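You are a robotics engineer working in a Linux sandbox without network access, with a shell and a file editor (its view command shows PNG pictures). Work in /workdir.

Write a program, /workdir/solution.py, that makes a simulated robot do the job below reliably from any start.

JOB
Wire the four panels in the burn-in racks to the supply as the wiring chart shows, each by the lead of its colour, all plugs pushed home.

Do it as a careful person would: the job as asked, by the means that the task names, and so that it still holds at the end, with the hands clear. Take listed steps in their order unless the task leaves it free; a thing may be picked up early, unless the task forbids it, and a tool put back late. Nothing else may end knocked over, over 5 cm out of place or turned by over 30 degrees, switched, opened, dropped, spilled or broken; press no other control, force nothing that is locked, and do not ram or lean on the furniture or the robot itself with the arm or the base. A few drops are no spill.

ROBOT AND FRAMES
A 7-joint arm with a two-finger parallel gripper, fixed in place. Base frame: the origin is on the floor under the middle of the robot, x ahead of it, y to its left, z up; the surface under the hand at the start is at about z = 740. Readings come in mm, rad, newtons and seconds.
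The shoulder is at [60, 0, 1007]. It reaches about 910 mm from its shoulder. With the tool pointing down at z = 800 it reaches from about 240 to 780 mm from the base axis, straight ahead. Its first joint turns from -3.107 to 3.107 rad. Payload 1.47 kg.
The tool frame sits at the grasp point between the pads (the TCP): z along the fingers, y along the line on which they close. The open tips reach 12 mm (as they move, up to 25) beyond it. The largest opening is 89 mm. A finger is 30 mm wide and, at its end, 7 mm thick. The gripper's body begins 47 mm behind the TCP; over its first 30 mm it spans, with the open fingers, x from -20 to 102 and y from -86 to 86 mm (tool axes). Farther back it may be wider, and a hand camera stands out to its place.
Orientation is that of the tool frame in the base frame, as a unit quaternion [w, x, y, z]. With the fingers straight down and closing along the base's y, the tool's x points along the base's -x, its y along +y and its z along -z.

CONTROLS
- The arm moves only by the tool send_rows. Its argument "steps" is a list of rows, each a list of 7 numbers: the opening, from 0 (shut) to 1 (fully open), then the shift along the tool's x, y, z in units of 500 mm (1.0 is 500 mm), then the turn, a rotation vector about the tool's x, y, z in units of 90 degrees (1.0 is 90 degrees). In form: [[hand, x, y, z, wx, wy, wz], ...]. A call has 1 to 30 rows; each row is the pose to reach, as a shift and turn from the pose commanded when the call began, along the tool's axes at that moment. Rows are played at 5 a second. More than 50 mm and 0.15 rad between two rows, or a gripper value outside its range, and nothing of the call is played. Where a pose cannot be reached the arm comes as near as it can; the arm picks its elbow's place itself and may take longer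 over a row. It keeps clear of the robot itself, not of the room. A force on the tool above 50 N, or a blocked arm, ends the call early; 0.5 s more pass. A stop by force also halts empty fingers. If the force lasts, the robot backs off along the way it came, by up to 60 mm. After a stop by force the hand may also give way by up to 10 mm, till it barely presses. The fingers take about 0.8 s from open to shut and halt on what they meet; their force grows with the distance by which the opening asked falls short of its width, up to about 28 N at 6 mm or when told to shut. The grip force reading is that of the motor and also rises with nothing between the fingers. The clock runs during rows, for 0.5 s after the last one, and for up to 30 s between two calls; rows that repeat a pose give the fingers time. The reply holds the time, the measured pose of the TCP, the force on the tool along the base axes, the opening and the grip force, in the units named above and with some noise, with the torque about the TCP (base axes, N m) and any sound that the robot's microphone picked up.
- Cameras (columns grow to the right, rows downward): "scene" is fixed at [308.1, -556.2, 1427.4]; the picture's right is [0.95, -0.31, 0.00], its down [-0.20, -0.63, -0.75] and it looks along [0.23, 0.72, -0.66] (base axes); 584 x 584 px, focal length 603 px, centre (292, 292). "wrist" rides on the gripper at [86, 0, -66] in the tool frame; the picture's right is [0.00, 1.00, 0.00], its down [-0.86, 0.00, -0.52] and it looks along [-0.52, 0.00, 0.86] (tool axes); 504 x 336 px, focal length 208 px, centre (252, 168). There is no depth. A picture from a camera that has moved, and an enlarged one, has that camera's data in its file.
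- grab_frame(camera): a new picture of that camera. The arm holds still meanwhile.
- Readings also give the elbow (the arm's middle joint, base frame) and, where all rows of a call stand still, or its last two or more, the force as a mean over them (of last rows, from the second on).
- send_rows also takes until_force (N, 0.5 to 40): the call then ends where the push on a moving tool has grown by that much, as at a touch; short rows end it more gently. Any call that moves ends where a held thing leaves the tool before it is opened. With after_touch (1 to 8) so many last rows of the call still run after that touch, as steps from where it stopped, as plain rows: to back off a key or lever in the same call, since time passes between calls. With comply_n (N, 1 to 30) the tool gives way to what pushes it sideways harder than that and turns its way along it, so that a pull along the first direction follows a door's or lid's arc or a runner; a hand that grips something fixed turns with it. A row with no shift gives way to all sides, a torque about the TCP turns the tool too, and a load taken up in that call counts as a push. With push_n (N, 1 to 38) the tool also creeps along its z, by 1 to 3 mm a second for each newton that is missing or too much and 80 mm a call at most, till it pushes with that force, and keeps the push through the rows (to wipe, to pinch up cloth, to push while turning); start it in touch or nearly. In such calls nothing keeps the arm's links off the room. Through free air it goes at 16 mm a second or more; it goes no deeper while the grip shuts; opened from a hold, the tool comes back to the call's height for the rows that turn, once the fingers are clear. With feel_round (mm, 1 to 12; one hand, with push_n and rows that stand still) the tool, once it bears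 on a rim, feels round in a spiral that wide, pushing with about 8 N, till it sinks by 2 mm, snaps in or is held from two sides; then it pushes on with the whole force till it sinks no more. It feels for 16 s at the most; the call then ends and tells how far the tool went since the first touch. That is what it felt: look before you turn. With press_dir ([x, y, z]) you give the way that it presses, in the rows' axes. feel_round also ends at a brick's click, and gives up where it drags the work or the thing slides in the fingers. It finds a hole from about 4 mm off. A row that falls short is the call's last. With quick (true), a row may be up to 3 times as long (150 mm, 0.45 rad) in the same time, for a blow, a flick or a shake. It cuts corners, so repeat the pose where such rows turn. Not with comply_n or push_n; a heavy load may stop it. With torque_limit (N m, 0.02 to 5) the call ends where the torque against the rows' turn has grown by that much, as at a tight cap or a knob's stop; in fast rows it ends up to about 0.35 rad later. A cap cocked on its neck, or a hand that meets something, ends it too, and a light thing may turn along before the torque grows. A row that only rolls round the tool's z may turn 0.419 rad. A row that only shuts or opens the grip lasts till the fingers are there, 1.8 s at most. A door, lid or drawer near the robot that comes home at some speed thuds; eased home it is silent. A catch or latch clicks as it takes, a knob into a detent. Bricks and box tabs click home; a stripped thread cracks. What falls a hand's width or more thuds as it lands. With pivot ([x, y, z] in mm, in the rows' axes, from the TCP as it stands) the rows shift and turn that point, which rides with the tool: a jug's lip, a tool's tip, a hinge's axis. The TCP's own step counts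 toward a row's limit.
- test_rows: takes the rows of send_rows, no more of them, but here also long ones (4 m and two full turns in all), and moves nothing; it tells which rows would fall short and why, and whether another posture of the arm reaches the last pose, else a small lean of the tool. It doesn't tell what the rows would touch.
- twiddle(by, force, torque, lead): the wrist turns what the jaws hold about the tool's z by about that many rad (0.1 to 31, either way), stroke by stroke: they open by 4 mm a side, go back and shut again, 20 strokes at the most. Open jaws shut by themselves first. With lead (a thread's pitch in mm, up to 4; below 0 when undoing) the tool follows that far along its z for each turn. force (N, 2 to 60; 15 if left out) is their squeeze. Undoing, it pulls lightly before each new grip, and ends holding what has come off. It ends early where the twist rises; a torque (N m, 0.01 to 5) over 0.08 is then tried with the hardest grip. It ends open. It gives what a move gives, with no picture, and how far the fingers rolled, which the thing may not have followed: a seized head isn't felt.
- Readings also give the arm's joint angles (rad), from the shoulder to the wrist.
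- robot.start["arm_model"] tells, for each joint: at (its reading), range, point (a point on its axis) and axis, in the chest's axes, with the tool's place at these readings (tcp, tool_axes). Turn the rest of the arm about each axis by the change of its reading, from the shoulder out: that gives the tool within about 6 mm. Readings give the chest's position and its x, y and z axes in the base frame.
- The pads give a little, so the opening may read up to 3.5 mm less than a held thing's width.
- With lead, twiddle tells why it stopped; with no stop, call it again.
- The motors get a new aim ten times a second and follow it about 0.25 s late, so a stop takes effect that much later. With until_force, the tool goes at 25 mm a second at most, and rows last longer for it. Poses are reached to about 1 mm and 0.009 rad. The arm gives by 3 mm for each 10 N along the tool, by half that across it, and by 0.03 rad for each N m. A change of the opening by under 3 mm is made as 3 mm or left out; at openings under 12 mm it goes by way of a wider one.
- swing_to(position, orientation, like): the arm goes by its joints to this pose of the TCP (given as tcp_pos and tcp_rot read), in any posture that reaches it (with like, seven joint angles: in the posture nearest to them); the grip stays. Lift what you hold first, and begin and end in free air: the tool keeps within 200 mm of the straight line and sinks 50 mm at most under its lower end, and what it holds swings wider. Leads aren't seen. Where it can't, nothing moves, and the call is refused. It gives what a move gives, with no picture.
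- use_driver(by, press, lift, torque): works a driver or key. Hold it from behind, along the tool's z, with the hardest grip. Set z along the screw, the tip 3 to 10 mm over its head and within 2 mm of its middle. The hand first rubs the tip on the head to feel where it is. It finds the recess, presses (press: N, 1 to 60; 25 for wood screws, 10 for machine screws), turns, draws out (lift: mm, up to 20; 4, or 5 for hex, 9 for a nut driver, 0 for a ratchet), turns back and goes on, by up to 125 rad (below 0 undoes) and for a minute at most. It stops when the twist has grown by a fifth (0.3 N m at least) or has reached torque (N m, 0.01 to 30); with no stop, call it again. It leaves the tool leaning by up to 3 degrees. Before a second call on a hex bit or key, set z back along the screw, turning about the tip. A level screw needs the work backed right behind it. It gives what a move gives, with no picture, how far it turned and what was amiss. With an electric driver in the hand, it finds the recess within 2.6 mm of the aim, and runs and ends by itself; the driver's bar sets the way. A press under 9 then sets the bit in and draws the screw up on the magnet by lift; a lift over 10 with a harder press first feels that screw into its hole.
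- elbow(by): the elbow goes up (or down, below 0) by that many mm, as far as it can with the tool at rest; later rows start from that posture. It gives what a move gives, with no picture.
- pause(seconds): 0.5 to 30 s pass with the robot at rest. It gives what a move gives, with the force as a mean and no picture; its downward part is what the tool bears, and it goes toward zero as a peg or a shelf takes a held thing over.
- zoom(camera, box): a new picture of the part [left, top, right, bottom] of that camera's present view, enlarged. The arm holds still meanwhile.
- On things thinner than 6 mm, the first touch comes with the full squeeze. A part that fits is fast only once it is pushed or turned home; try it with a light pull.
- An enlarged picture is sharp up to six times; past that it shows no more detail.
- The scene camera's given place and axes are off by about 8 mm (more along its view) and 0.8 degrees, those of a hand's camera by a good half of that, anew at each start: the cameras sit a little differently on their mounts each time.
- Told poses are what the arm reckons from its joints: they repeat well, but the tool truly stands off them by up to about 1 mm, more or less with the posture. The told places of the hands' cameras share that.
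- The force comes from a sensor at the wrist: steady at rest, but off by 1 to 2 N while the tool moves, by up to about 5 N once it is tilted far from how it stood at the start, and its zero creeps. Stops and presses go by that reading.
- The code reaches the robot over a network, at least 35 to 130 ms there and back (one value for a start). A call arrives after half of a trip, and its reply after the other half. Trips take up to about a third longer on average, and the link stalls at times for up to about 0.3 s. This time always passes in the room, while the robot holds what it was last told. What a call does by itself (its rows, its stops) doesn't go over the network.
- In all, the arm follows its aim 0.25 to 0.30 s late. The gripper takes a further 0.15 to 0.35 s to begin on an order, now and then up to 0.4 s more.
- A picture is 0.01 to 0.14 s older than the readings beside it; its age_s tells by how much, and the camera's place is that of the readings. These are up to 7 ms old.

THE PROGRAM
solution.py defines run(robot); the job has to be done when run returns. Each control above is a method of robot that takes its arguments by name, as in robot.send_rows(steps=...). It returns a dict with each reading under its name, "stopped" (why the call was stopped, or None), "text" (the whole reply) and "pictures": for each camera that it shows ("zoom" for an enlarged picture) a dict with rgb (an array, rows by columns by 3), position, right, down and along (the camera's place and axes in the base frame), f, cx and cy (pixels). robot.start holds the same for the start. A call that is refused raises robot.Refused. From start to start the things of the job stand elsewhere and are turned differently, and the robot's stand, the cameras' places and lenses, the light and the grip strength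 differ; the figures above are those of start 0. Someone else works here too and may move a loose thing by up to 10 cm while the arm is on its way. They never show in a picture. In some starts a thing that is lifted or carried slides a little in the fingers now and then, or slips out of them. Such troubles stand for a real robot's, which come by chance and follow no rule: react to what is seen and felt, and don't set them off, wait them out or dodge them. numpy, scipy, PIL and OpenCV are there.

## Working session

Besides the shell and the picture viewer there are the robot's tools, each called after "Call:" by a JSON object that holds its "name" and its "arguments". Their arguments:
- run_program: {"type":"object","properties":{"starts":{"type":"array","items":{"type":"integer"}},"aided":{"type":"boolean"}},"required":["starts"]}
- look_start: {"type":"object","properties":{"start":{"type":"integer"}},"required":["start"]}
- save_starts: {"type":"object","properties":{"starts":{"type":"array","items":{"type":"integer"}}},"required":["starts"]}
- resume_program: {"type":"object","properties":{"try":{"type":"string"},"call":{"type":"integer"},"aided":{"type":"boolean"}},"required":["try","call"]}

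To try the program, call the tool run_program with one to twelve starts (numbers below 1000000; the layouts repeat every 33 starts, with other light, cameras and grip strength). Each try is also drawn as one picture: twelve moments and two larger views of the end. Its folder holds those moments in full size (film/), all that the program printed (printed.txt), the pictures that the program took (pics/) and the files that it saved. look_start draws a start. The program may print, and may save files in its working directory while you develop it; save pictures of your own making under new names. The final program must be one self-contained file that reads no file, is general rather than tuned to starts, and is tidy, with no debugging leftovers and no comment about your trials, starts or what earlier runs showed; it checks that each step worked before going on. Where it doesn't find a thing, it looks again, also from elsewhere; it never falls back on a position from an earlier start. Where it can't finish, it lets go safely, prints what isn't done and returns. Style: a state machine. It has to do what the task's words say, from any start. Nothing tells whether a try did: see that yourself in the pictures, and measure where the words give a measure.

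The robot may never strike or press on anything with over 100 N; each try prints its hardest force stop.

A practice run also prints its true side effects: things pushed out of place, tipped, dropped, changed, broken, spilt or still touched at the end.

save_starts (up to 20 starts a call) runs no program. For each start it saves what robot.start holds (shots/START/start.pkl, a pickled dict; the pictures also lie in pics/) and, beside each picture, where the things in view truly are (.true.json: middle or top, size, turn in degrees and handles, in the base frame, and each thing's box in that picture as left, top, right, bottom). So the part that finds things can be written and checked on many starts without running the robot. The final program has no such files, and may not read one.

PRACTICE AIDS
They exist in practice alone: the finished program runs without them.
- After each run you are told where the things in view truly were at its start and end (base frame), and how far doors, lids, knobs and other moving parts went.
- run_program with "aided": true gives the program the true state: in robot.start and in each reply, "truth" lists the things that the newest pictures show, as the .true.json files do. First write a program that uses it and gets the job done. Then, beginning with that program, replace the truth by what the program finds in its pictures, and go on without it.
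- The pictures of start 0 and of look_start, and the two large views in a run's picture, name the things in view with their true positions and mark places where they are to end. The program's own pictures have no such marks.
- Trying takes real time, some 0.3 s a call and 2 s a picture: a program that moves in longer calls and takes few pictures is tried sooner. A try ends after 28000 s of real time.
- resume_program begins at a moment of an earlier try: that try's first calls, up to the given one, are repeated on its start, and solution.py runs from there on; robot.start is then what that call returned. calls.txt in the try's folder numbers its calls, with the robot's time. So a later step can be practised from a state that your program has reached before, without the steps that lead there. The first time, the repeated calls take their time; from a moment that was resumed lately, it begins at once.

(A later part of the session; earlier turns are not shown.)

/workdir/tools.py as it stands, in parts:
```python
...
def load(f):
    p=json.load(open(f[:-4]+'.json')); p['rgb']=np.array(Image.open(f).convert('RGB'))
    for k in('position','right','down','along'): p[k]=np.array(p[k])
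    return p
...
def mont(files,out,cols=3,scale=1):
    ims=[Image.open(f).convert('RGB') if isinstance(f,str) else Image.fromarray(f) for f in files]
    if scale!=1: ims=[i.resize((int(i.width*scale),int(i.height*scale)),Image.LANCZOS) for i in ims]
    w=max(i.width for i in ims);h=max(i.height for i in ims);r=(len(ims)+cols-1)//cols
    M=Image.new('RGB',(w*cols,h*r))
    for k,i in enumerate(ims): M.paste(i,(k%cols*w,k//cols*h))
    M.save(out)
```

Call:
{"name": "run_program", "arguments": {"starts": [1,2,4,5,7,8,9,11,13,15], "aided": true}}

```text
start 1: the program ran to its end; ended at 66 s after 42 calls; force stops 0; side effects: none; picture: runs/010_start1/film.png
truly, at the start (base frame, mm): red test lead middle [425.0, 108.0, 742.0]; flat red plug middle [464.0, -150.0, 746.0], turned -97.0 degrees; round red plug middle [386.0, 368.0, 746.0], turned 10.0 degrees; yellow test lead middle [495.0, 115.0, 742.0]; flat yellow plug middle [495.0, 376.0, 746.0], turned -136.0 degrees; round yellow plug middle [495.0, -147.0, 746.0], turned 1.0 degrees; blue test lead middle [558.0, -59.0, 742.0]; flat blue plug middle [498.0, -312.0, 746.0], turned -102.0 degrees; round blue plug middle [623.0, 195.0, 746.0], turned -12.0 degrees; white test lead middle [557.0, 95.0, 743.0]; flat white plug middle [567.0, 356.0, 746.0], turned -131.0 degrees; round white plug middle [554.0, -167.0, 746.0], turned -22.0 degrees
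truly, at the end (base frame, mm): red test lead middle [425.0, 108.0, 742.0]; flat red plug middle [464.0, -150.0, 746.0], turned -97.0 degrees; round red plug middle [386.0, 368.0, 746.0], turned 10.0 degrees; yellow test lead middle [495.0, 115.0, 742.0]; round yellow plug middle [495.0, -147.0, 746.0], turned 1.0 degrees; blue test lead middle [558.0, -59.0, 742.0]; flat blue plug middle [498.0, -312.0, 746.0], turned -102.0 degrees; white test lead middle [557.0, 95.0, 743.0]; round white plug middle [554.0, -167.0, 746.0], turned -22.0 degrees; wiring chart middle [882.0, 69.0, 908.0], turned -90.0 degrees

start 2: the program ran to its end; ended at 66 s after 42 calls; force stops 0; side effects: none; picture: runs/010_start2/film.png
truly, at the start (base frame, mm): red test lead middle [439.0, 38.0, 742.0]; flat red plug middle [447.0, -223.0, 746.0], turned -104.0 degrees; round red plug middle [430.0, 300.0, 746.0], turned 4.0 degrees; yellow test lead middle [474.0, 180.0, 742.0]; flat yellow plug middle [462.0, 439.0, 746.0], turned -102.0 degrees; round yellow plug middle [497.0, -79.0, 746.0], turned 5.0 degrees; blue test lead middle [538.0, 97.0, 743.0]; flat blue plug middle [518.0, -155.0, 746.0], turned -82.0 degrees; round blue plug middle [542.0, 344.0, 746.0], turned 12.0 degrees; white test lead middle [554.0, 182.0, 742.0]; flat white plug middle [550.0, 443.0, 746.0], turned -103.0 degrees; round white plug middle [559.0, -80.0, 746.0], turned 3.0 degrees; terminal block middle [513.0, -568.0, 764.0], turned -90.0 degrees
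truly, at the end (base frame, mm): red test lead middle [439.0, 38.0, 742.0]; flat red plug middle [447.0, -223.0, 746.0], turned -104.0 degrees; round red plug middle [430.0, 300.0, 746.0], turned 4.0 degrees; yellow test lead middle [474.0, 180.0, 742.0]; flat yellow plug middle [462.0, 439.0, 746.0], turned -102.0 degrees; round yellow plug middle [497.0, -79.0, 746.0], turned 5.0 degrees; blue test lead middle [538.0, 97.0, 743.0]; flat blue plug middle [518.0, -155.0, 746.0], turned -82.0 degrees; round blue plug middle [542.0, 344.0, 746.0], turned 12.0 degrees; white test lead middle [554.0, 182.0, 742.0]; flat white plug middle [550.0, 443.0, 746.0], turned -103.0 degrees; round white plug middle [559.0, -80.0, 746.0], turned 3.0 degrees; wiring chart middle [887.0, 80.0, 908.0], turned -93.0 degrees

start 4: the program ran to its end; ended at 66 s after 42 calls; force stops 0; side effects: none; picture: runs/010_start4/film.png
truly, at the start (base frame, mm): red test lead middle [494.0, -10.0, 743.0]; flat red plug middle [543.0, -266.0, 746.0], turned 102.0 degrees; round red plug middle [454.0, 247.0, 746.0], turned 0.0 degrees; yellow test lead middle [479.0, 66.0, 742.0]; flat yellow plug middle [494.0, 326.0, 746.0], turned -115.0 degrees; round yellow plug middle [471.0, -195.0, 746.0], turned -1.0 degrees; blue test lead middle [520.0, 163.0, 744.0]; flat blue plug middle [550.0, -95.0, 747.0], turned 12.0 degrees; round blue plug middle [517.0, 425.0, 746.0], turned -179.0 degrees; white test lead middle [575.0, 216.0, 742.0]; flat white plug middle [565.0, 476.0, 746.0], turned -116.0 degrees; round white plug middle [585.0, -46.0, 746.0], turned 4.0 degrees
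truly, at the end (base frame, mm): red test lead middle [494.0, -10.0, 743.0]; flat red plug middle [543.0, -266.0, 746.0], turned 102.0 degrees; round red plug middle [454.0, 247.0, 746.0], turned 0.0 degrees; yellow test lead middle [479.0, 66.0, 742.0]; flat yellow plug middle [494.0, 326.0, 746.0], turned -115.0 degrees; round yellow plug middle [471.0, -195.0, 746.0], turned -1.0 degrees; blue test lead middle [520.0, 163.0, 744.0]; flat blue plug middle [550.0, -95.0, 747.0], turned 12.0 degrees; round blue plug middle [517.0, 425.0, 746.0], turned -179.0 degrees; white test lead middle [575.0, 216.0, 742.0]; flat white plug middle [565.0, 476.0, 746.0], turned -116.0 degrees; round white plug middle [585.0, -46.0, 746.0], turned 4.0 degrees; wiring chart middle [896.0, 131.0, 908.0], turned -90.0 degrees

start 5: the program ran to its end; ended at 66 s after 42 calls; force stops 0; side effects: none; picture: runs/010_start5/film.png
truly, at the start (base frame, mm): red test lead middle [560.0, 0.0, 742.0]; flat red plug middle [601.0, -254.0, 746.0], turned -89.0 degrees; round red plug middle [496.0, 252.0, 746.0], turned 11.0 degrees; yellow test lead middle [506.0, 132.0, 742.0]; flat yellow plug middle [467.0, 389.0, 746.0], turned -116.0 degrees; round yellow plug middle [551.0, -125.0, 746.0], turned 6.0 degrees; blue test lead middle [583.0, 19.0, 744.0]; flat blue plug middle [485.0, -215.0, 746.0], turned 151.0 degrees; round blue plug middle [625.0, 266.0, 746.0], turned 6.0 degrees; white test lead middle [584.0, 189.0, 742.0]; flat white plug middle [558.0, 448.0, 746.0], turned -96.0 degrees; round white plug middle [611.0, -71.0, 746.0], turned 8.0 degrees; terminal block middle [563.0, -518.0, 764.0], turned -90.0 degrees; striped relay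 middle [615.0, -516.0, 764.0], turned -90.0 degrees; heat sink middle [667.0, -520.0, 775.0], turned -90.0 degrees; pink kitting pad middle [615.0, -568.0, 749.0], turned -90.0 degrees
truly, at the end (base frame, mm): red test lead middle [560.0, 0.0, 742.0]; flat red plug middle [601.0, -254.0, 746.0], turned -89.0 degrees; round red plug middle [496.0, 252.0, 746.0], turned 11.0 degrees; yellow test lead middle [506.0, 132.0, 742.0]; flat yellow plug middle [467.0, 389.0, 746.0], turned -116.0 degrees; round yellow plug middle [551.0, -125.0, 746.0], turned 6.0 degrees; blue test lead middle [583.0, 19.0, 744.0]; flat blue plug middle [485.0, -215.0, 746.0], turned 151.0 degrees; round blue plug middle [625.0, 266.0, 746.0], turned 6.0 degrees; white test lead middle [584.0, 189.0, 742.0]; flat white plug middle [558.0, 448.0, 746.0], turned -96.0 degrees; round white plug middle [611.0, -71.0, 746.0], turned 8.0 degrees; wiring chart middle [931.0, 125.0, 908.0], turned -88.0 degrees

start 7: the program ran to its end; ended at 67 s after 42 calls; force stops 0; side effects: none; picture: runs/010_start7/film.png
truly, at the start (base frame, mm): red test lead middle [477.0, 47.0, 743.0]; flat red plug middle [466.0, -212.0, 746.0], turned -120.0 degrees; round red plug middle [460.0, 307.0, 746.0], turned -11.0 degrees; yellow test lead middle [468.0, 235.0, 742.0]; flat yellow plug middle [525.0, 487.0, 746.0], turned -117.0 degrees; round yellow plug middle [410.0, -17.0, 746.0], turned -9.0 degrees; blue test lead middle [560.0, 36.0, 742.0]; flat blue plug middle [534.0, -223.0, 746.0], turned -100.0 degrees; round blue plug middle [587.0, 297.0, 746.0], turned -4.0 degrees; white test lead middle [539.0, 156.0, 743.0]; flat white plug middle [525.0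, 416.0, 746.0], turned -115.0 degrees; round white plug middle [554.0, -106.0, 747.0], turned -29.0 degrees; wiring chart middle [888.0, 133.0, 908.0], turned -90.0 degrees
truly, at the end (base frame, mm): red test lead middle [477.0, 47.0, 743.0]; flat red plug middle [466.0, -212.0, 746.0], turned -120.0 degrees; round red plug middle [460.0, 307.0, 746.0], turned -11.0 degrees; yellow test lead middle [468.0, 235.0, 742.0]; flat yellow plug middle [525.0, 487.0, 746.0], turned -117.0 degrees; round yellow plug middle [410.0, -17.0, 746.0], turned -9.0 degrees; blue test lead middle [560.0, 36.0, 742.0]; flat blue plug middle [534.0, -223.0, 746.0], turned -100.0 degrees; round blue plug middle [587.0, 297.0, 746.0], turned -4.0 degrees; white test lead middle [539.0, 156.0, 743.0]; flat white plug middle [525.0, 416.0, 746.0], turned -115.0 degrees; round white plug middle [554.0, -106.0, 747.0], turned -29.0 degrees; wiring chart middle [888.0, 133.0, 908.0], turned -90.0 degrees

start 8: the program ran to its end; ended at 71 s after 42 calls; force stops 0; side effects: none; picture: runs/010_start8/film.png
truly, at the start (base frame, mm): red test lead middle [461.0, 91.0, 742.0]; flat red plug middle [478.0, -169.0, 746.0], turned -102.0 degrees; round red plug middle [443.0, 353.0, 746.0], turned 6.0 degrees; yellow test lead middle [555.0, 288.0, 743.0]; flat yellow plug middle [497.0, 541.0, 746.0], turned -76.0 degrees; round yellow plug middle [614.0, 33.0, 746.0], turned 13.0 degrees; blue test lead middle [563.0, 44.0, 743.0]; flat blue plug middle [542.0, -216.0, 746.0], turned -116.0 degrees; round blue plug middle [585.0, 305.0, 746.0], turned -1.0 degrees; white test lead middle [559.0, 172.0, 743.0]; flat white plug middle [565.0, 431.0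, 746.0], turned -122.0 degrees; round white plug middle [563.0, -89.0, 746.0], turned -14.0 degrees; wiring chart middle [885.0, 120.0, 908.0], turned -91.0 degrees
truly, at the end (base frame, mm): red test lead middle [461.0, 91.0, 742.0]; flat red plug middle [478.0, -169.0, 746.0], turned -102.0 degrees; round red plug middle [443.0, 353.0, 746.0], turned 6.0 degrees; yellow test lead middle [555.0, 288.0, 743.0]; flat yellow plug middle [497.0, 541.0, 746.0], turned -76.0 degrees; round yellow plug middle [614.0, 33.0, 746.0], turned 13.0 degrees; blue test lead middle [563.0, 44.0, 743.0]; flat blue plug middle [542.0, -216.0, 746.0], turned -116.0 degrees; round blue plug middle [585.0, 305.0, 746.0], turned -1.0 degrees; white test lead middle [559.0, 172.0, 743.0]; flat white plug middle [565.0, 431.0, 746.0], turned -122.0 degrees; round white plug middle [563.0, -89.0, 746.0], turned -14.0 degrees; wiring chart middle [885.0, 120.0, 908.0], turned -91.0 degrees

start 9: the program ran to its end; ended at 63 s after 42 calls; force stops 0; side effects: none; picture: runs/010_start9/film.png
truly, at the start (base frame, mm): red test lead middle [520.0, -35.0, 744.0]; flat red plug middle [455.0, -284.0, 746.0], turned -144.0 degrees; round red plug middle [593.0, 216.0, 746.0], turned -46.0 degrees; yellow test lead middle [485.0, 209.0, 742.0]; flat yellow plug middle [526.0, 466.0, 746.0], turned -150.0 degrees; round yellow plug middle [444.0, -50.0, 746.0], turned -8.0 degrees; blue test lead middle [512.0, 27.0, 742.0]; flat blue plug middle [518.0, -232.0, 746.0], turned -81.0 degrees; round blue plug middle [508.0, 288.0, 746.0], turned 3.0 degrees; white test lead middle [581.0, 166.0, 742.0]; flat white plug middle [567.0, 426.0, 746.0], turned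 85.0 degrees; round white plug middle [597.0, -96.0, 746.0], turned 5.0 degrees
truly, at the end (base frame, mm): red test lead middle [520.0, -35.0, 744.0]; flat red plug middle [455.0, -284.0, 746.0], turned -144.0 degrees; round red plug middle [593.0, 216.0, 746.0], turned -46.0 degrees; yellow test lead middle [485.0, 209.0, 742.0]; flat yellow plug middle [526.0, 466.0, 746.0], turned -150.0 degrees; round yellow plug middle [444.0, -50.0, 746.0], turned -8.0 degrees; blue test lead middle [512.0, 27.0, 742.0]; flat blue plug middle [518.0, -232.0, 746.0], turned -81.0 degrees; round blue plug middle [508.0, 288.0, 746.0], turned 3.0 degrees; white test lead middle [581.0, 166.0, 742.0]; flat white plug middle [567.0, 426.0, 746.0], turned 85.0 degrees; round white plug middle [597.0, -96.0, 746.0], turned 5.0 degrees; wiring chart middle [891.0, 75.0, 908.0], turned -90.0 degrees

start 11: the program ran to its end; ended at 63 s after 42 calls; force stops 0; side effects: none; picture: runs/010_start11/film.png
truly, at the start (base frame, mm): red test lead middle [418.0, 145.0, 742.0]; flat red plug middle [376.0, -113.0, 746.0], turned -116.0 degrees; round red plug middle [460.0, 403.0, 746.0], turned -7.0 degrees; yellow test lead middle [461.0, 219.0, 742.0]; flat yellow plug middle [487.0, 479.0, 746.0], turned -148.0 degrees; round yellow plug middle [435.0, -42.0, 746.0], turned -4.0 degrees; blue test lead middle [504.0, 91.0, 742.0]; flat blue plug middle [490.0, -169.0, 746.0], turned -129.0 degrees; round blue plug middle [519.0, 353.0, 746.0], turned -2.0 degrees; white test lead middle [587.0, 225.0, 742.0]; flat white plug middle [531.0, 479.0, 746.0], turned -106.0 degrees; round white plug middle [644.0, -32.0, 746.0], turned 14.0 degrees
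truly, at the end (base frame, mm): red test lead middle [418.0, 145.0, 742.0]; flat red plug middle [376.0, -113.0, 746.0], turned -116.0 degrees; round red plug middle [460.0, 403.0, 746.0], turned -7.0 degrees; yellow test lead middle [461.0, 219.0, 742.0]; round yellow plug middle [435.0, -42.0, 746.0], turned -4.0 degrees; blue test lead middle [504.0, 91.0, 742.0]; flat blue plug middle [490.0, -169.0, 746.0], turned -129.0 degrees; round blue plug middle [519.0, 353.0, 746.0], turned -2.0 degrees; white test lead middle [587.0, 225.0, 742.0]; round white plug middle [644.0, -32.0, 746.0], turned 14.0 degrees; wiring chart middle [894.0, 130.0, 908.0], turned -90.0 degrees

start 13: the program ran to its end; ended at 65 s after 42 calls; force stops 0; side effects: none; picture: runs/010_start13/film.png
truly, at the start (base frame, mm): red test lead middle [455.0, 160.0, 742.0]; flat red plug middle [454.0, -100.0, 746.0], turned -104.0 degrees; round red plug middle [423.0, 415.0, 746.0], turned 35.0 degrees; yellow test lead middle [494.0, 229.0, 743.0]; flat yellow plug middle [458.0, 485.0, 746.0], turned -91.0 degrees; round yellow plug middle [594.0, -2.0, 746.0], turned 18.0 degrees; blue test lead middle [494.0, 99.0, 743.0]; flat blue plug middle [493.0, -160.0, 746.0], turned -145.0 degrees; round blue plug middle [446.0, 353.0, 746.0], turned 4.0 degrees; white test lead middle [546.0, 29.0, 742.0]; flat white plug middle [567.0, 289.0, 746.0], turned -117.0 degrees; round white plug middle [523.0, -233.0, 746.0], turned -6.0 degrees; terminal block middle [513.0, -518.0, 764.0], turned -90.0 degrees; striped relay middle [565.0, -516.0, 764.0], turned -90.0 degrees
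truly, at the end (base frame, mm): red test lead middle [455.0, 160.0, 742.0]; flat red plug middle [454.0, -100.0, 746.0], turned -104.0 degrees; round red plug middle [423.0, 415.0, 746.0], turned 35.0 degrees; yellow test lead middle [494.0, 229.0, 743.0]; flat yellow plug middle [458.0, 485.0, 746.0], turned -91.0 degrees; round yellow plug middle [594.0, -2.0, 746.0], turned 18.0 degrees; blue test lead middle [494.0, 99.0, 743.0]; flat blue plug middle [493.0, -160.0, 746.0], turned -145.0 degrees; round blue plug middle [446.0, 353.0, 746.0], turned 4.0 degrees; white test lead middle [546.0, 29.0, 742.0]; flat white plug middle [567.0, 289.0, 746.0], turned -117.0 degrees; round white plug middle [523.0, -233.0, 746.0], turned -6.0 degrees; striped relay middle [565.0, -516.0, 764.0], turned -90.0 degrees; terminal block middle [513.0, -518.0, 764.0], turned -90.0 degrees; heat sink middle [617.0, -520.0, 775.0], turned -90.0 degrees; pink kitting pad middle [565.0, -568.0, 749.0], turned -90.0 degrees

start 15: the program ran to its end; ended at 63 s after 42 calls; force stops 0; side effects: none; picture: runs/010_start15/film.png
truly, at the start (base frame, mm): red test lead middle [417.0, 111.0, 742.0]; flat red plug middle [399.0, -149.0, 746.0], turned -110.0 degrees; round red plug middle [436.0, 373.0, 746.0], turned -2.0 degrees; yellow test lead middle [564.0, 165.0, 742.0]; flat yellow plug middle [509.0, 420.0, 746.0], turned -131.0 degrees; round yellow plug middle [618.0, -92.0, 746.0], turned 13.0 degrees; blue test lead middle [488.0, 85.0, 742.0]; flat blue plug middle [498.0, -175.0, 746.0], turned -124.0 degrees; round blue plug middle [477.0, 347.0, 746.0], turned 4.0 degrees; white test lead middle [530.0, 70.0, 742.0]; flat white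 plug middle [510.0, 330.0, 746.0], turned -115.0 degrees; round white plug middle [550.0, -191.0, 746.0], turned 6.0 degrees
truly, at the end (base frame, mm): red test lead middle [417.0, 111.0, 742.0]; flat red plug middle [399.0, -149.0, 746.0], turned -110.0 degrees; round red plug middle [436.0, 373.0, 746.0], turned -2.0 degrees; yellow test lead middle [564.0, 165.0, 742.0]; flat yellow plug middle [509.0, 420.0, 746.0], turned -131.0 degrees; round yellow plug middle [618.0, -92.0, 746.0], turned 13.0 degrees; blue test lead middle [488.0, 85.0, 742.0]; flat blue plug middle [498.0, -175.0, 746.0], turned -124.0 degrees; round blue plug middle [477.0, 347.0, 746.0], turned 4.0 degrees; white test lead middle [530.0, 70.0, 742.0]; flat white plug middle [510.0, 330.0, 746.0], turned -115.0 degrees; round white plug middle [550.0, -191.0, 746.0], turned 6.0 degrees; wiring chart middle [894.0, 80.0, 908.0], turned -90.0 degrees; striped relay middle [565.0, -566.0, 764.0], turned -90.0 degrees; terminal block middle [513.0, -568.0, 764.0], turned -90.0 degrees; heat sink middle [617.0, -570.0, 775.0], turned -90.0 degrees
```

```bash
cd /workdir; python3 -c "
from tools import *
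A=[]
for s in (5,9):
    S=pickle.load(open(f'runs/010_start{s}/shots.pkl','rb'))
    A+=[x['rgb'] for x in S[:(13 if s==5 else 7)] if x['tag']!='chart0']+([x['rgb'] for x in S[13:15]] if s==9 else [])
mont(A,'v/a.png',4,0.85)"
```

```text
(no output)
```

View /workdir/v/a.png

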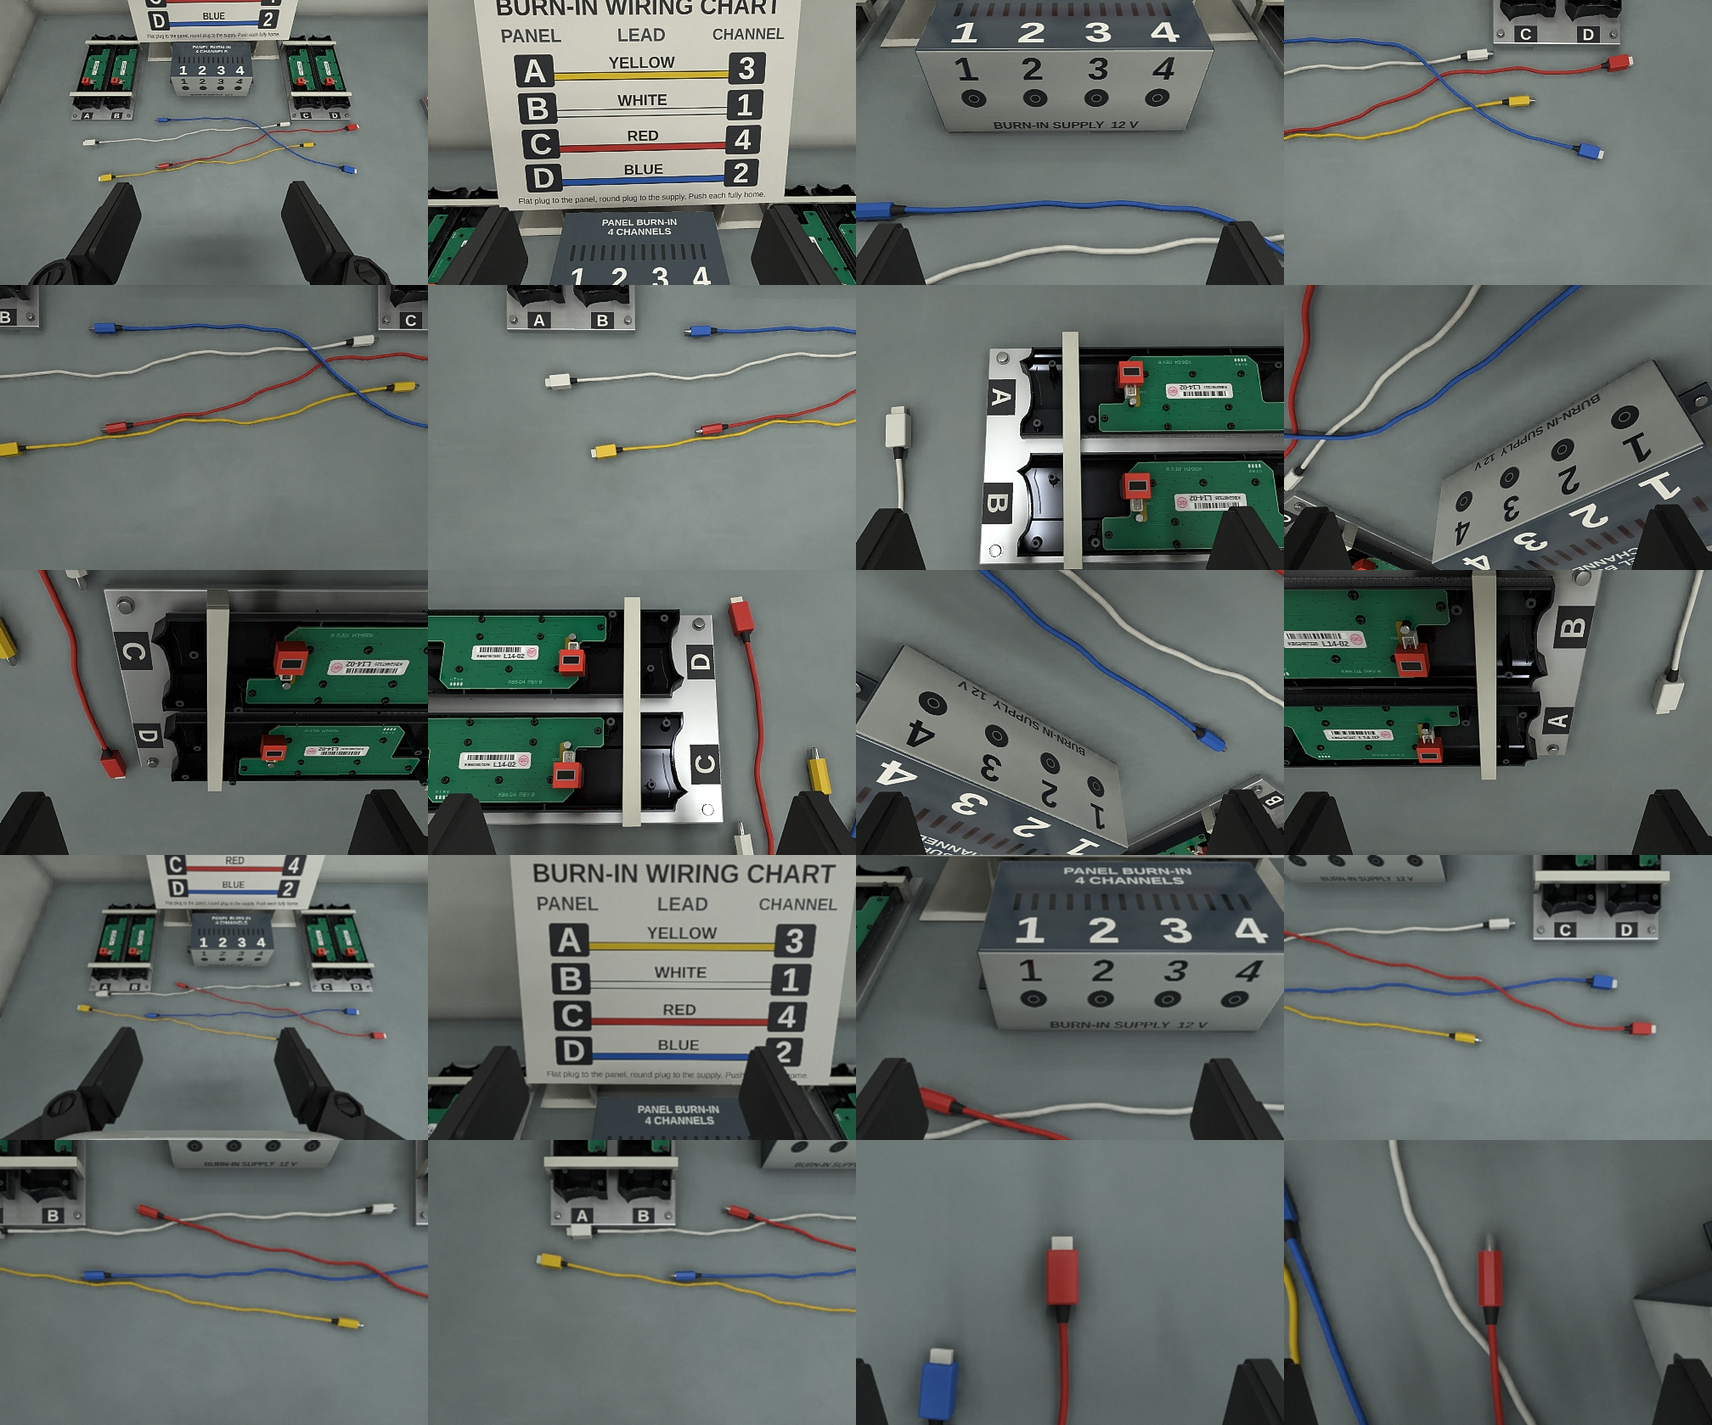

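```bash
mkdir -p /workdir/src; cd /workdir/src; cat > a_head.py <<'E'
"""Wire the four burn-in panels to the supply as the wiring chart shows.

The hand camera finds the sockets (and, from them, its own place on the hand) and
reads the chart and the labels. Then each plug is picked up, measured in the fingers
and felt into its socket; at the end every plug is checked by sight.
Lengths are in mm and angles in degrees, but for the joints (rad).
"""
import itertools
from dataclasses import dataclass

import cv2
import numpy as np
from scipy import ndimage
from scipy.optimize import least_squares, linear_sum_assignment
from scipy.spatial.transform import Rotation

TABLE = 740.0
UP = np.array([0.0, 0.0, 1.0])
COLOURS = ("red", "yellow", "blue", "white")


class Trouble(Exception):
    """A step did not work out."""


# ---------------------------------------------------------------- geometry

def unit(v):
    return np.asarray(v, float) / np.linalg.norm(v)


def heading(yaw):
    return np.array([np.cos(np.radians(yaw)), np.sin(np.radians(yaw)), 0.0])


def yaw_of(v):
    return float(np.degrees(np.arctan2(v[1], v[0])))


def turn(axis, angle):
    return Rotation.from_rotvec(np.radians(angle) * np.asarray(axis, float)).as_matrix()


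def rotvec(matrix):
    return Rotation.from_matrix(matrix).as_rotvec()


def frame(forward, top):
    """Axes (forward, left, top) as columns."""
    return np.stack([forward, np.cross(top, forward), top], axis=1)


def hand(yaw, tilt):
    """Tool axes with the camera's side toward yaw and the fingers leaning that way by tilt."""
    return turn(UP, yaw) @ turn([0, 1, 0], -tilt) @ np.diag([1.0, -1.0, -1.0])


def grid(*ranges):
    return np.array(list(itertools.product(*ranges)), float)


@dataclass
class Pose:
    at: np.ndarray
    axes: np.ndarray

    def __matmul__(self, other):
        return Pose(self.point(other.at), self.axes @ other.axes)

    def point(self, local):
        return self.at + np.asarray(local, float) @ self.axes.T

    def local(self, point):
        return (np.asarray(point, float) - self.at) @ self.axes

    def inverse(self):
        return Pose(-self.at @ self.axes, self.axes.T)

    def shifted(self, by):
        return Pose(self.at + by, self.axes)

    def toward(self, other, share):
        swing = Rotation.from_rotvec(share * rotvec(other.axes @ self.axes.T)).as_matrix()
        return Pose(self.at + share * (other.at - self.at), swing @ self.axes)


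E
cat > b_view.py <<'E'
# ---------------------------------------------------------------- pictures

CAMERA_ON_HAND = Pose(np.array([86.0, 0.0, -66.0]),
                      np.array([[0.0, -0.856, -0.517], [1.0, 0.0, 0.0], [0.0, -0.517, 0.856]]))
HUES = {"red": (2, 20), "yellow": (49, 20), "green": (152, 30), "blue": (220, 22)}


class Mount:
    """How the hand camera truly sits, relative to its told place."""

    def __init__(self):
        self.set(np.zeros(6))

    def set(self, values):
        self.error = Pose(np.array(values[:3]), Rotation.from_rotvec(np.radians(values[3:6])).as_matrix())


class View:
    """A picture of the hand camera with its geometry."""

    def __init__(self, picture, mount):
        self.rgb = np.asarray(picture["rgb"], np.float32)
        axes = np.stack([picture[k] for k in ("right", "down", "along")], axis=1)
        self.told = Pose(np.asarray(picture["position"], float), axes)
        self.mount = mount
        self.f = float(picture["f"])
        self.centre = np.array([picture["cx"], picture["cy"]], float) - 0.5

    @property
    def eye(self):
        return self.told @ self.mount.error

    def project(self, points):
        local = self.eye.local(points)
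        return self.centre + self.f * local[..., :2] / np.maximum(local[..., 2:], 1.0)

    def sees(self, points, margin=0):
        uv = self.project(points)
        return np.all((uv >= margin) & (uv < np.array(self.rgb.shape[1::-1]) - margin), axis=-1)

    def on_level(self, uv, z):
        eye, flat = self.eye, (np.asarray(uv, float) - self.centre) / self.f
        rays = np.concatenate([flat, np.ones_like(flat[..., :1])], axis=-1) @ eye.axes.T
        return eye.at + rays * (z - eye.at[2]) / np.minimum(rays[..., 2:], -1e-3)

    def pixels_per_mm(self, point):
        return self.f / self.eye.local(point)[2]


def sample(image, uv):
    """The image's values at these pixel places."""
    rows = np.ascontiguousarray(uv, np.float32).reshape(-1, uv.shape[-2], 2)
    parts = [cv2.remap(image, rows[k:k + 30000], None, cv2.INTER_LINEAR, borderMode=cv2.BORDER_REPLICATE)
             for k in range(0, len(rows), 30000)]
    return np.concatenate(parts).reshape(uv.shape[:-1] + image.shape[2:])


def ramp(x, low, high):
    return np.clip((x - low) / (high - low), 0.0, 1.0).astype(np.float32)


def tone(rgb, name, grey=None):
    """How much each pixel is of that colour, 0 to 1; grey is the brightness of the bench."""
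    hue, saturation, value = cv2.split(cv2.cvtColor(rgb + 2.0, cv2.COLOR_RGB2HSV))
    if name in HUES:
        middle, width = HUES[name]
        near = ramp(np.abs((hue - middle + 180) % 360 - 180), width + 4, width - 4)
        return near * ramp(saturation, 0.33, 0.52) * ramp(value, 14, 30)
    if name == "white":
        return ramp(value / grey, 1.15, 1.45) * ramp(saturation, 0.36, 0.26)
    return ramp(value / grey, 0.72, 0.48)


def blobs(mask, least):
    """The connected parts of a mask that have at least so many pixels."""
    labels, count = ndimage.label(mask)
    sizes = np.bincount(labels.ravel(), minlength=count + 1)
    return [labels == k for k in range(1, count + 1) if sizes[k] >= least]


def middle_of(weights):
    return np.array(ndimage.center_of_mass(weights)[::-1])


def grown(mask, by):
    disc = cv2.getStructuringElement(cv2.MORPH_ELLIPSE, (2 * int(by) + 1,) * 2)
    return cv2.dilate(mask.astype(np.uint8), disc) > 0


E
cat > c_fix.py <<'E'
# ---------------------------------------------------------------- fixtures

SLOT_HEIGHT, SLOT_PITCH = 35.5, 82.0
HOLE_HEIGHT, HOLE_PITCH = 40.0, 48.0
GLYPHS = {
    "A": "..##.. ..##.. .####. .#..#. .####. ###### #....#",
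    "B": "#####. ##..## ##..## #####. ##..## ##..## #####.",
    "C": ".####. ##..## ##.... ##.... ##.... ##..## .####.",
    "D": "####.. ##.### ##..## ##..## ##..## ##.### ####..",
    "1": ".###.. ####.. ..##.. ..##.. ..##.. ..##.. ######",
    "2": ".####. ##..## ....## ...##. .###.. ##.... ######",
    "3": ".####. ##..## ....## ..###. ....## ##..## .####.",
    "4": "...##. ..###. .####. .#.##. ##.##. ###### ...##.",
}


def find_racks(view):
    """Rough middles of the racks: pairs of red socket blocks on green boards."""
    boards = tone(view.rgb, "green") > 0.5
    blocks = [view.on_level(middle_of(blob), TABLE + SLOT_HEIGHT - 5)
              for blob in blobs(grown(tone(view.rgb, "red") > 0.5, 1), 16)
              if (grown(blob, 3) & boards).sum() > 0.12 * blob.sum()]
    return [(a + b) / 2 for a, b in itertools.combinations(blocks, 2)
            if abs(np.linalg.norm(a - b) - SLOT_PITCH) < 12 and abs(a[0] - b[0]) < 40]


def find_slots(view, near):
    """Pixel places of a rack's two slots, the left one first, or None."""
    red = tone(view.rgb, "red") > 0.5
    redness = view.rgb[..., 0] - view.rgb[..., 1:].mean(axis=2)
    found = []
    for blob in blobs(ndimage.binary_fill_holes(red) & ~red, 20):
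        inner = grown(blob, 2)
        rim = np.median(redness[grown(inner, 1) & ~inner])
        uv = middle_of(ramp(redness / max(rim, 1.0), 0.8, 0.2) * inner)
        outline = view.on_level(np.argwhere(blob)[:, ::-1], TABLE + SLOT_HEIGHT)[:, :2]
        short, long = sorted(cv2.minAreaRect(outline.astype(np.float32))[1])
        place = view.on_level(uv, TABLE + SLOT_HEIGHT)
        if 3.5 < short < 9.5 and 9 < long < 16 and np.linalg.norm(place - near) < 110:
            found.append((place, uv))
    found.sort(key=lambda item: -item[0][1])
    for a, b in itertools.combinations(found, 2):
        if abs(np.linalg.norm(a[0] - b[0]) - SLOT_PITCH) < 7:
            return np.array([a[1], b[1]])
    return None


def find_holes(view):
    """Pixel places of the supply's four round sockets, from left to right, or None."""
    bright = view.rgb.mean(axis=2)
    share = bright / (ndimage.grey_closing(bright, size=(45, 45)) + 1)
    found = []
    for blob in blobs(ndimage.binary_fill_holes(share < 0.65), 60):
        outline = max(cv2.findContours(blob.astype(np.uint8), cv2.RETR_EXTERNAL, cv2.CHAIN_APPROX_NONE)[0], key=len)
        if len(outline) < 12 or blob.sum() > 2500:
            continue
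        wide, high = cv2.fitEllipse(outline)[1]
        if abs(np.pi * (wide + 1) * (high + 1) / 4 / blob.sum() - 1) < 0.07:
            core = ndimage.binary_erosion(blob, iterations=2)
            uv = middle_of(np.maximum(ramp(share, 0.85, 0.45) * grown(blob, 2), core))
            found.append((view.on_level(uv, TABLE + HOLE_HEIGHT), uv))
    found.sort(key=lambda item: -item[0][1])
    for four in itertools.combinations(found[:20], 4):
        steps = np.diff([place for place, _ in four], axis=0)
        if np.abs(steps - steps.mean(axis=0)).max() < 2.5 and abs(np.linalg.norm(steps[1]) - HOLE_PITCH) < 6:
            return np.array([uv for _, uv in four])
    return None


def triangulate(mount, sightings, heights):
    """Fit the camera's mount and the sockets' places to all sightings: (view, socket numbers, pixels)."""
    places = np.zeros((len(heights), 3))
    for view, numbers, uv in sightings:
        places[numbers] = view.on_level(uv, TABLE + heights[numbers[0]])

    def misses(x):
        mount.set(x[:6])
        points = x[6:].reshape(-1, 3)
        seen = [(view.project(points[numbers]) - uv).ravel() / view.pixels_per_mm(points[numbers[0]])
                for view, numbers, uv in sightings]
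        level = (points[:, 2] - TABLE - heights) / 6
        return np.concatenate(seen + [x[:3] / 25, x[3:6] / 3, level])

    fit = least_squares(misses, np.r_[np.zeros(6), places.ravel()], loss="soft_l1", f_scale=0.5)
    return fit.x[6:].reshape(-1, 3), float(np.sqrt(np.mean(misses(fit.x) ** 2)))


def glyph_scores(patch, names):
    """How well the bright sign in the middle of a patch matches each of these glyphs."""
    patch = cv2.normalize(patch, None, 0, 255, cv2.NORM_MINMAX).astype(np.uint8)
    mask = cv2.threshold(patch, 0, 1, cv2.THRESH_BINARY + cv2.THRESH_OTSU)[1]
    inside = [blob for blob in blobs(mask, 0.015 * mask.size) if blob.sum() == blob[1:-1, 1:-1].sum()]
    if not inside:
        return np.zeros(len(names))
    sign = max(inside, key=np.sum)
    sign = sign[ndimage.find_objects(sign.astype(int))[0]].astype(np.float32)
    sign = cv2.resize(sign, (6, 7), interpolation=cv2.INTER_AREA).ravel()
    shapes = [[cell == "#" for cell in GLYPHS[name].replace(" ", "")] for name in names]
    return np.nan_to_num([np.corrcoef(sign, shape)[0, 1] for shape in shapes])


def label_scores(view, centre, right, up, names, dark=False):
    """Glyph scores of a label that spans centre +- right and +- up."""
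    across, down = np.meshgrid(np.linspace(-1, 1, 72), np.linspace(-1, 1, 72))
    points = centre + across[..., None] * right - down[..., None] * up
    if not view.sees(centre, 8):
        return np.zeros(len(names))
    return glyph_scores(sample(view.rgb, view.project(points)).mean(axis=2) * (-1 if dark else 1), names)


def assign(scores, names):
    """Give each of four signs its own name; None where the signs leave a doubt."""
    scores = np.asarray(scores)
    rows, columns = linear_sum_assignment(-scores)
    best = scores[rows, columns]
    return [names[k] for k in columns] if np.sort(best)[1] > 0.55 else None


def read_chart(view):
    """The chart's rows as (panel, colour, channel), or None."""
    value = view.rgb.max(axis=2)
    solid = ndimage.binary_fill_holes(value < 0.5 * np.percentile(value, 85))
    solid = cv2.morphologyEx(solid.astype(np.uint8), cv2.MORPH_OPEN, np.ones((15, 15), np.uint8))
    tiles = []
    for blob in blobs(solid, 300):
        x, y, wide, high = cv2.boundingRect(blob.astype(np.uint8))
        if 0.7 < wide / high < 1.7 and blob.sum() > 0.75 * wide * high and wide < 90:
            patch = np.where(blob, value, np.percentile(value[blob], 20))[y:y + high, x:x + wide]
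            tiles.append((middle_of(blob), cv2.resize(patch.astype(np.float32), (72, 72))))
    if len(tiles) != 8:
        return None
    tiles.sort(key=lambda tile: tile[0][0])
    left, right = (sorted(side, key=lambda tile: tile[0][1]) for side in (tiles[:4], tiles[4:]))
    panels = assign([glyph_scores(patch, "ABCD") for _, patch in left], "ABCD")
    channels = assign([glyph_scores(patch, "1234") for _, patch in right], "1234")
    bars = np.array([np.linspace(a[0], b[0], 30)[6:-6] for a, b in zip(left, right)])
    tones = np.array([sample(tone(view.rgb, name), bars).mean(axis=1) for name in COLOURS[:3]]).T
    colours = assign(np.c_[tones, 1 - tones.max(axis=1)], COLOURS)
    return list(zip(panels, colours, channels)) if panels and colours and channels else None


E
cd ..; cat > lib.py <<'E'
import glob,pickle
import os
_here=os.path.dirname(os.path.abspath(__file__))
exec(compile(''.join(open(f).read() for f in sorted(glob.glob(_here+'/src/*.py'))),'all.py','exec'))
np.set_printoptions(precision=2,suppress=True,linewidth=190)
STARTS=[1,2,4,5,7,8,9,11,13,15]
def calib(S):
    m=Mount(); V=lambda t:[View(x,m) for x in S[:-1] if x['tag']==t]
    racks=sorted(find_racks(V('over')[0]),key=lambda r:-r[1]); si=[]
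    for k,t in enumerate(('AB','CD')):
        for v in V(t):
            uv=find_slots(v,racks[k])
            if uv is None: print('  no slots',t)
            else: si.append((v,[2*k,2*k+1],uv))
    for v in V('supply'):
        uv=find_holes(v)
        if uv is None: print('  no holes')
        else: si.append((v,[4,5,6,7],uv))
    X,rms=triangulate(m,si,np.array([SLOT_HEIGHT]*4+[HOLE_HEIGHT]*4))
    return m,V,X,rms,racks
E
cat > t3.py <<'E'
from lib import *
for s in STARTS:
    S=pickle.load(open(f'runs/010_start{s}/shots.pkl','rb'))
    m,V,X,rms,racks=calib(S)
    print(s,len(racks),'rms %.2f'%rms,m.error.at,np.degrees(rotvec(m.error.axes)),'A',X[0],'D',X[3],'sup',X[4:].mean(0),'yaws',np.array([yaw_of(X[0]-X[1]),yaw_of(X[2]-X[3]),yaw_of(X[4]-X[7])])-90, X[:4,2]-740,np.linalg.norm(X[[0,2,4]]-X[[1,3,7]],axis=1))
    ch=read_chart(V('chart')[0]); 
    left=unit((X[4]-X[7])*[1,1,0])
    sc=np.max([[label_scores(v,x+UP*28,-left*16,UP*14,'1234',True) for x in X[4:]] for v in V('supply')],0)
    pc=np.max([[label_scores(v,X[k]*[1,1,0]+[-98,-15,743.5],np.array([0,-18,0]),np.array([14,0,0]),'ABCD') for k in range(4)] for v in V('AB')+V('CD')],0)
    print('   ',ch,assign(sc,'1234'),np.diag(sc),(sc-np.eye(4)*9).max(1),assign(pc,'ABCD'),np.diag(pc),(pc-np.eye(4)*9).max(1))
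E
python3 t3.py
```

```text
  no slots AB
1 2 rms 0.08 [ 1.33 -2.33  0.09] [ 0.06 -0.07  0.18] A [686.14 434.56 775.5 ] D [ 686.06 -254.8   775.74] sup [655.51  80.24 779.83] yaws [0.12 0.24 0.05] [35.5  35.5  34.89 35.74] [ 80.49  80.03 141.69]
    None ['1', '2', '3', '4'] [0.98 0.95 0.96 0.91] [0.23 0.55 0.5  0.05] ['A', 'B', 'C', 'D'] [0.84 0.   0.89 0.88] [0.   0.   0.5  0.63]
  no slots AB
  no slots AB
2 2 rms 0.07 [ 3.44  3.18 -0.76] [ 0.44  0.23 -0.27] A [-19.59 -19.94 775.5 ] D [ 686.77 -260.2   774.98] sup [656.72  77.66 779.35] yaws [48.07  0.27  0.37] [35.5  35.5  34.78 34.98] [ 28.19  84.   148.19]
    None ['1', '2', '3', '4'] [0.98 0.94 0.96 0.9 ] [0.24 0.52 0.5  0.03] None [0.   0.   0.89 0.85] [0.   0.   0.5  0.65]
4 2 rms 0.08 [-0.72 -1.5   0.17] [0.07 0.46 0.06] A [685.51 485.9  775.15] D [ 686.38 -205.78  775.59] sup [655.43 130.65 780.18] yaws [0.17 0.19 0.22] [35.15 35.06 35.28 35.59] [ 81.63  81.36 143.13]
    None ['1', '2', '3', '4'] [0.98 0.94 0.95 0.9 ] [0.23 0.52 0.51 0.02] ['A', 'B', 'C', 'D'] [0.82 0.88 0.9  0.88] [0.   0.62 0.51 0.65]
5 2 rms 0.07 [ 0.15 -0.51  0.24] [-0.03  0.79  0.58] A [736.23 485.98 774.86] D [ 735.75 -208.01  775.21] sup [705.69 129.51 780.08] yaws [-0.38 -0.32 -0.21] [34.86 35.07 35.1  35.21] [ 83.68  83.62 146.78]
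    None ['1', '2', '3', '4'] [0.98 0.94 0.96 0.91] [0.24 0.53 0.51 0.04] ['A', 'B', 'C', 'D'] [0.85 0.88 0.91 0.88] [0.   0.55 0.52 0.63]
7 2 rms 0.11 [-2.18 -0.05  3.11] [-0.17  0.09  0.48] A [686.21 483.37 776.56] D [ 684.95 -207.51  776.06] sup [655.38 128.49 780.53] yaws [-0.23 -0.23 -0.41] [36.56 37.09 36.37 36.06] [ 81.2   81.07 142.63]
    None ['1', '2', '3', '4'] [0.98 0.95 0.95 0.91] [0.24 0.53 0.48 0.06] ['A', 'B', 'C', 'D'] [0.84 0.86 0.92 0.87] [0.   0.58 0.53 0.62]
8 2 rms 0.07 [ 1.25 -0.78  0.57] [-0.18 -0.58  0.07] A [685.29 485.22 775.66] D [ 684.56 -205.76  775.54] sup [654.41 130.17 780.28] yaws [-0.2  -0.23 -0.24] [35.66 35.77 35.78 35.54] [ 81.8   82.01 143.84]
    None ['1', '2', '3', '4'] [0.97 0.95 0.95 0.92] [0.25 0.53 0.49 0.06] ['A', 'B', 'C', 'D'] [0.84 0.88 0.9  0.83] [0.   0.56 0.5  0.66]
9 2 rms 0.05 [ 3.22  3.69 -0.27] [ 0.22  0.06 -0.17] A [685.81 436.39 774.98] D [ 686.44 -253.67  775.05] sup [655.39  81.78 779.65] yaws [0.08 0.15 0.19] [34.98 34.95 34.74 35.05] [ 80.94  80.6  142.27]
    None ['1', '2', '3', '4'] [0.98 0.96 0.95 0.89] [0.25 0.55 0.52 0.01] ['A', 'B', 'C', 'D'] [0.84 0.   0.89 0.88] [0.   0.   0.49 0.63]
11 2 rms 0.10 [1.96 1.77 3.76] [-0.02 -0.03 -0.  ] A [684.44 486.65 775.39] D [ 684.56 -207.1   775.1 ] sup [654.57 130.24 780.05] yaws [-0.04 -0.07 -0.06] [35.39 35.27 35.01 35.1 ] [ 82.92  83.04 145.91]
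    None ['1', '2', '3', '4'] [0.98 0.94 0.96 0.91] [0.23 0.51 0.51 0.05] ['A', 'B', 'C', 'D'] [0.83 0.88 0.91 0.77] [0.   0.56 0.54 0.6 ]
13 2 rms 0.05 [-2.97  2.27  1.57] [-0.31  0.45  0.08] A [685.64 485.14 775.28] D [ 684.98 -206.2   775.38] sup [655.06 130.15 779.77] yaws [-0.15 -0.11 -0.1 ] [35.28 35.11 35.35 35.38] [ 80.92  81.18 142.58]
    None ['1', '2', '3', '4'] [0.98 0.95 0.96 0.9 ] [0.23 0.53 0.51 0.04] ['A', 'B', 'C', 'D'] [0.83 0.91 0.91 0.81] [0.   0.61 0.53 0.6 ]
  no slots AB
15 2 rms 0.11 [-4.67  2.5  -0.29] [0.07 0.34 0.62] A [684.75 436.4  775.5 ] D [ 685.05 -258.57  775.52] sup [654.98  79.24 780.56] yaws [-0.36 -0.28 -0.19] [35.5  35.5  35.8  35.52] [ 84.15  84.49 147.96]
    None ['1', '2', '3', '4'] [0.97 0.95 0.96 0.89] [0.25 0.52 0.53 0.  ] ['A', 'B', 'C', 'D'] [0.85 0.   0.9  0.87] [0.   0.   0.49 0.6 ]
```

```bash
cd /workdir; cat > t4.py <<'E'
from lib import *
import json
# sightings incl. overview; fit f and k1 with known pitches
for s in STARTS:
    S=pickle.load(open(f'runs/010_start{s}/shots.pkl','rb'))
    m=Mount(); V=lambda t:[View(x,m) for x in S[:-1] if x['tag']==t]
    racks=sorted(find_racks(V('over')[0]),key=lambda r:-r[1]); si=[]
    for k,t in enumerate(('AB','CD')):
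        for v in V(t):
            uv=find_slots(v,racks[k])
            if uv is not None: si.append((v,[2*k,2*k+1],uv))
    for v in V('supply'): si.append((v,[4,5,6,7],find_holes(v)))
    H=np.array([SLOT_HEIGHT]*4+[HOLE_HEIGHT]*4); P=np.zeros((8,3))
    for v,n,uv in si: P[n]=v.on_level(uv,740+H[n[0]])
    out=[]
    for mode in (0,1,2):
        def res(x):
            m.set(x[:6]); X=x[8:].reshape(-1,3); o=[]
            for v,n,uv in si:
                d=(v.project(X[n])-v.centre)/v.f; d=d*(1+x[6]/100)*(1+x[7]/100*(d**2).sum(1,keepdims=True))
                o.append((v.centre+d*v.f-uv).ravel()/v.pixels_per_mm(X[n[0]]))
            pit=np.linalg.norm(X[[0,2,4]]-X[[1,3,7]],axis=1)-[82,82,144]
            return np.concatenate(o+[x[:3]/25,x[3:6]/3,(X[:,2]-740-H)/6,[x[6]/100,x[7]/(100 if mode==2 else .01)],pit*(mode>0)])
        r=least_squares(res,np.r_[np.zeros(8),P.ravel()]); X=r.x[8:].reshape(-1,3)
        out.append('f%+.2f k%+.1f rms %.3f pitch %s'%(r.x[6],r.x[7],np.sqrt(np.mean(r.fun**2)),np.linalg.norm(X[[2,4]]-X[[3,7]],axis=1)))
        if mode==1: k=(r.x[:6],X[3],X[4:].mean(0))
    print(s,' | '.join(out)); print('      ',*k)
E
python3 t4.py; python3 -c "
from lib import *
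from tools import mont
A=[]
for s in (1,2,15):
    S=pickle.load(open(f'runs/010_start{s}/shots.pkl','rb')); A+=[x['rgb'] for x in S[:-1] if x['tag'] in('AB','chart')]
mont(A,'v/a.png',3,0.8)"
```

```text
1 f+0.32 k-0.0 rms 0.072 pitch [ 79.76 141.31] | f-1.41 k+0.0 rms 0.076 pitch [ 81.97 144.02] | f-1.41 k+0.2 rms 0.076 pitch [ 81.97 144.02]
       [ 1.54 -2.12 -1.15  0.12 -0.11  0.3 ] [ 685.85 -256.87  775.59] [655.23  79.43 779.99]
2 f-1.84 k-0.0 rms 0.062 pitch [ 85.62 150.34] | f+0.14 k+0.0 rms 0.079 pitch [ 81.98 144.03] | f+0.74 k+6.0 rms 0.071 pitch [ 82.01 144.  ]
       [ 3.53  3.21  5.73  0.46  0.18 -0.18] [ 686.67 -257.85  774.7 ] [656.66  79.14 779.35]
4 f-2.39 k-0.0 rms 0.072 pitch [ 83.33 146.31] | f-0.89 k-0.0 rms 0.073 pitch [ 81.98 143.99] | f-0.89 k-1.4 rms 0.073 pitch [ 81.97 144.  ]
       [-0.67 -1.58  0.71  0.06  0.45  0.07] [ 686.36 -206.12  775.54] [655.36 130.66 780.25]
5 f-2.04 k+0.0 rms 0.063 pitch [ 85.71 150.55] | f+0.08 k+0.0 rms 0.075 pitch [ 82.01 143.99] | f+0.36 k+4.2 rms 0.072 pitch [ 82.04 143.96]
       [ 0.17 -0.6   4.66 -0.06  0.78  0.58] [ 734.83 -207.18  775.24] [704.74 129.51 780.08]
7 f+7.45 k+0.0 rms 0.095 pitch [ 75.52 133.45] | f+0.12 k+0.0 rms 0.104 pitch [ 81.97 144.01] | f+0.12 k+1.7 rms 0.104 pitch [ 81.98 144.  ]
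       [-2.22  0.06  0.51 -0.15  0.1   0.48] [ 684.92 -208.01  775.93] [655.39 128.48 780.51]
8 f-0.73 k-0.0 rms 0.063 pitch [ 82.6  144.79] | f-0.23 k-0.0 rms 0.064 pitch [ 82.02 144.  ] | f-0.23 k-0.4 rms 0.064 pitch [ 82.02 144.  ]
       [ 1.23 -0.79  0.82 -0.19 -0.58  0.07] [ 684.56 -205.74  775.63] [654.39 130.17 780.29]
9 f-1.65 k-0.0 rms 0.048 pitch [ 82.05 144.32] | f-1.58 k-0.0 rms 0.048 pitch [ 81.99 144.  ] | f-1.71 k-0.7 rms 0.048 pitch [ 81.99 144.01]
       [ 3.47  3.74 -0.15  0.22  0.02 -0.01] [ 686.19 -255.2   775.12] [655.05  81.18 779.8 ]
11 f+0.82 k-0.0 rms 0.092 pitch [ 82.35 144.8 ] | f+0.99 k+0.0 rms 0.092 pitch [ 81.99 144.02] | f+1.01 k+1.7 rms 0.092 pitch [ 82.   144.01]
       [ 1.86  1.9   4.66  0.02 -0.01 -0.02] [ 684.6  -206.58  775.04] [654.65 130.22 779.98]
13 f-0.27 k-0.0 rms 0.045 pitch [ 81.39 142.93] | f-1.10 k+0.0 rms 0.047 pitch [ 82.01 144.01] | f-1.09 k+0.7 rms 0.047 pitch [ 82.02 144.01]
       [-2.93  2.31  1.58 -0.3   0.44  0.08] [ 684.96 -206.62  775.47] [654.98 130.15 779.86]
15 f+0.89 k+0.0 rms 0.101 pitch [ 83.82 147.02] | f+1.65 k+0.0 rms 0.104 pitch [ 82.   144.03] | f+2.10 k+4.6 rms 0.100 pitch [ 82. 144.]
       [-4.55  2.53  3.04  0.09  0.34  0.55] [ 685.2  -255.78  775.33] [655.25  80.6  780.34]
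```

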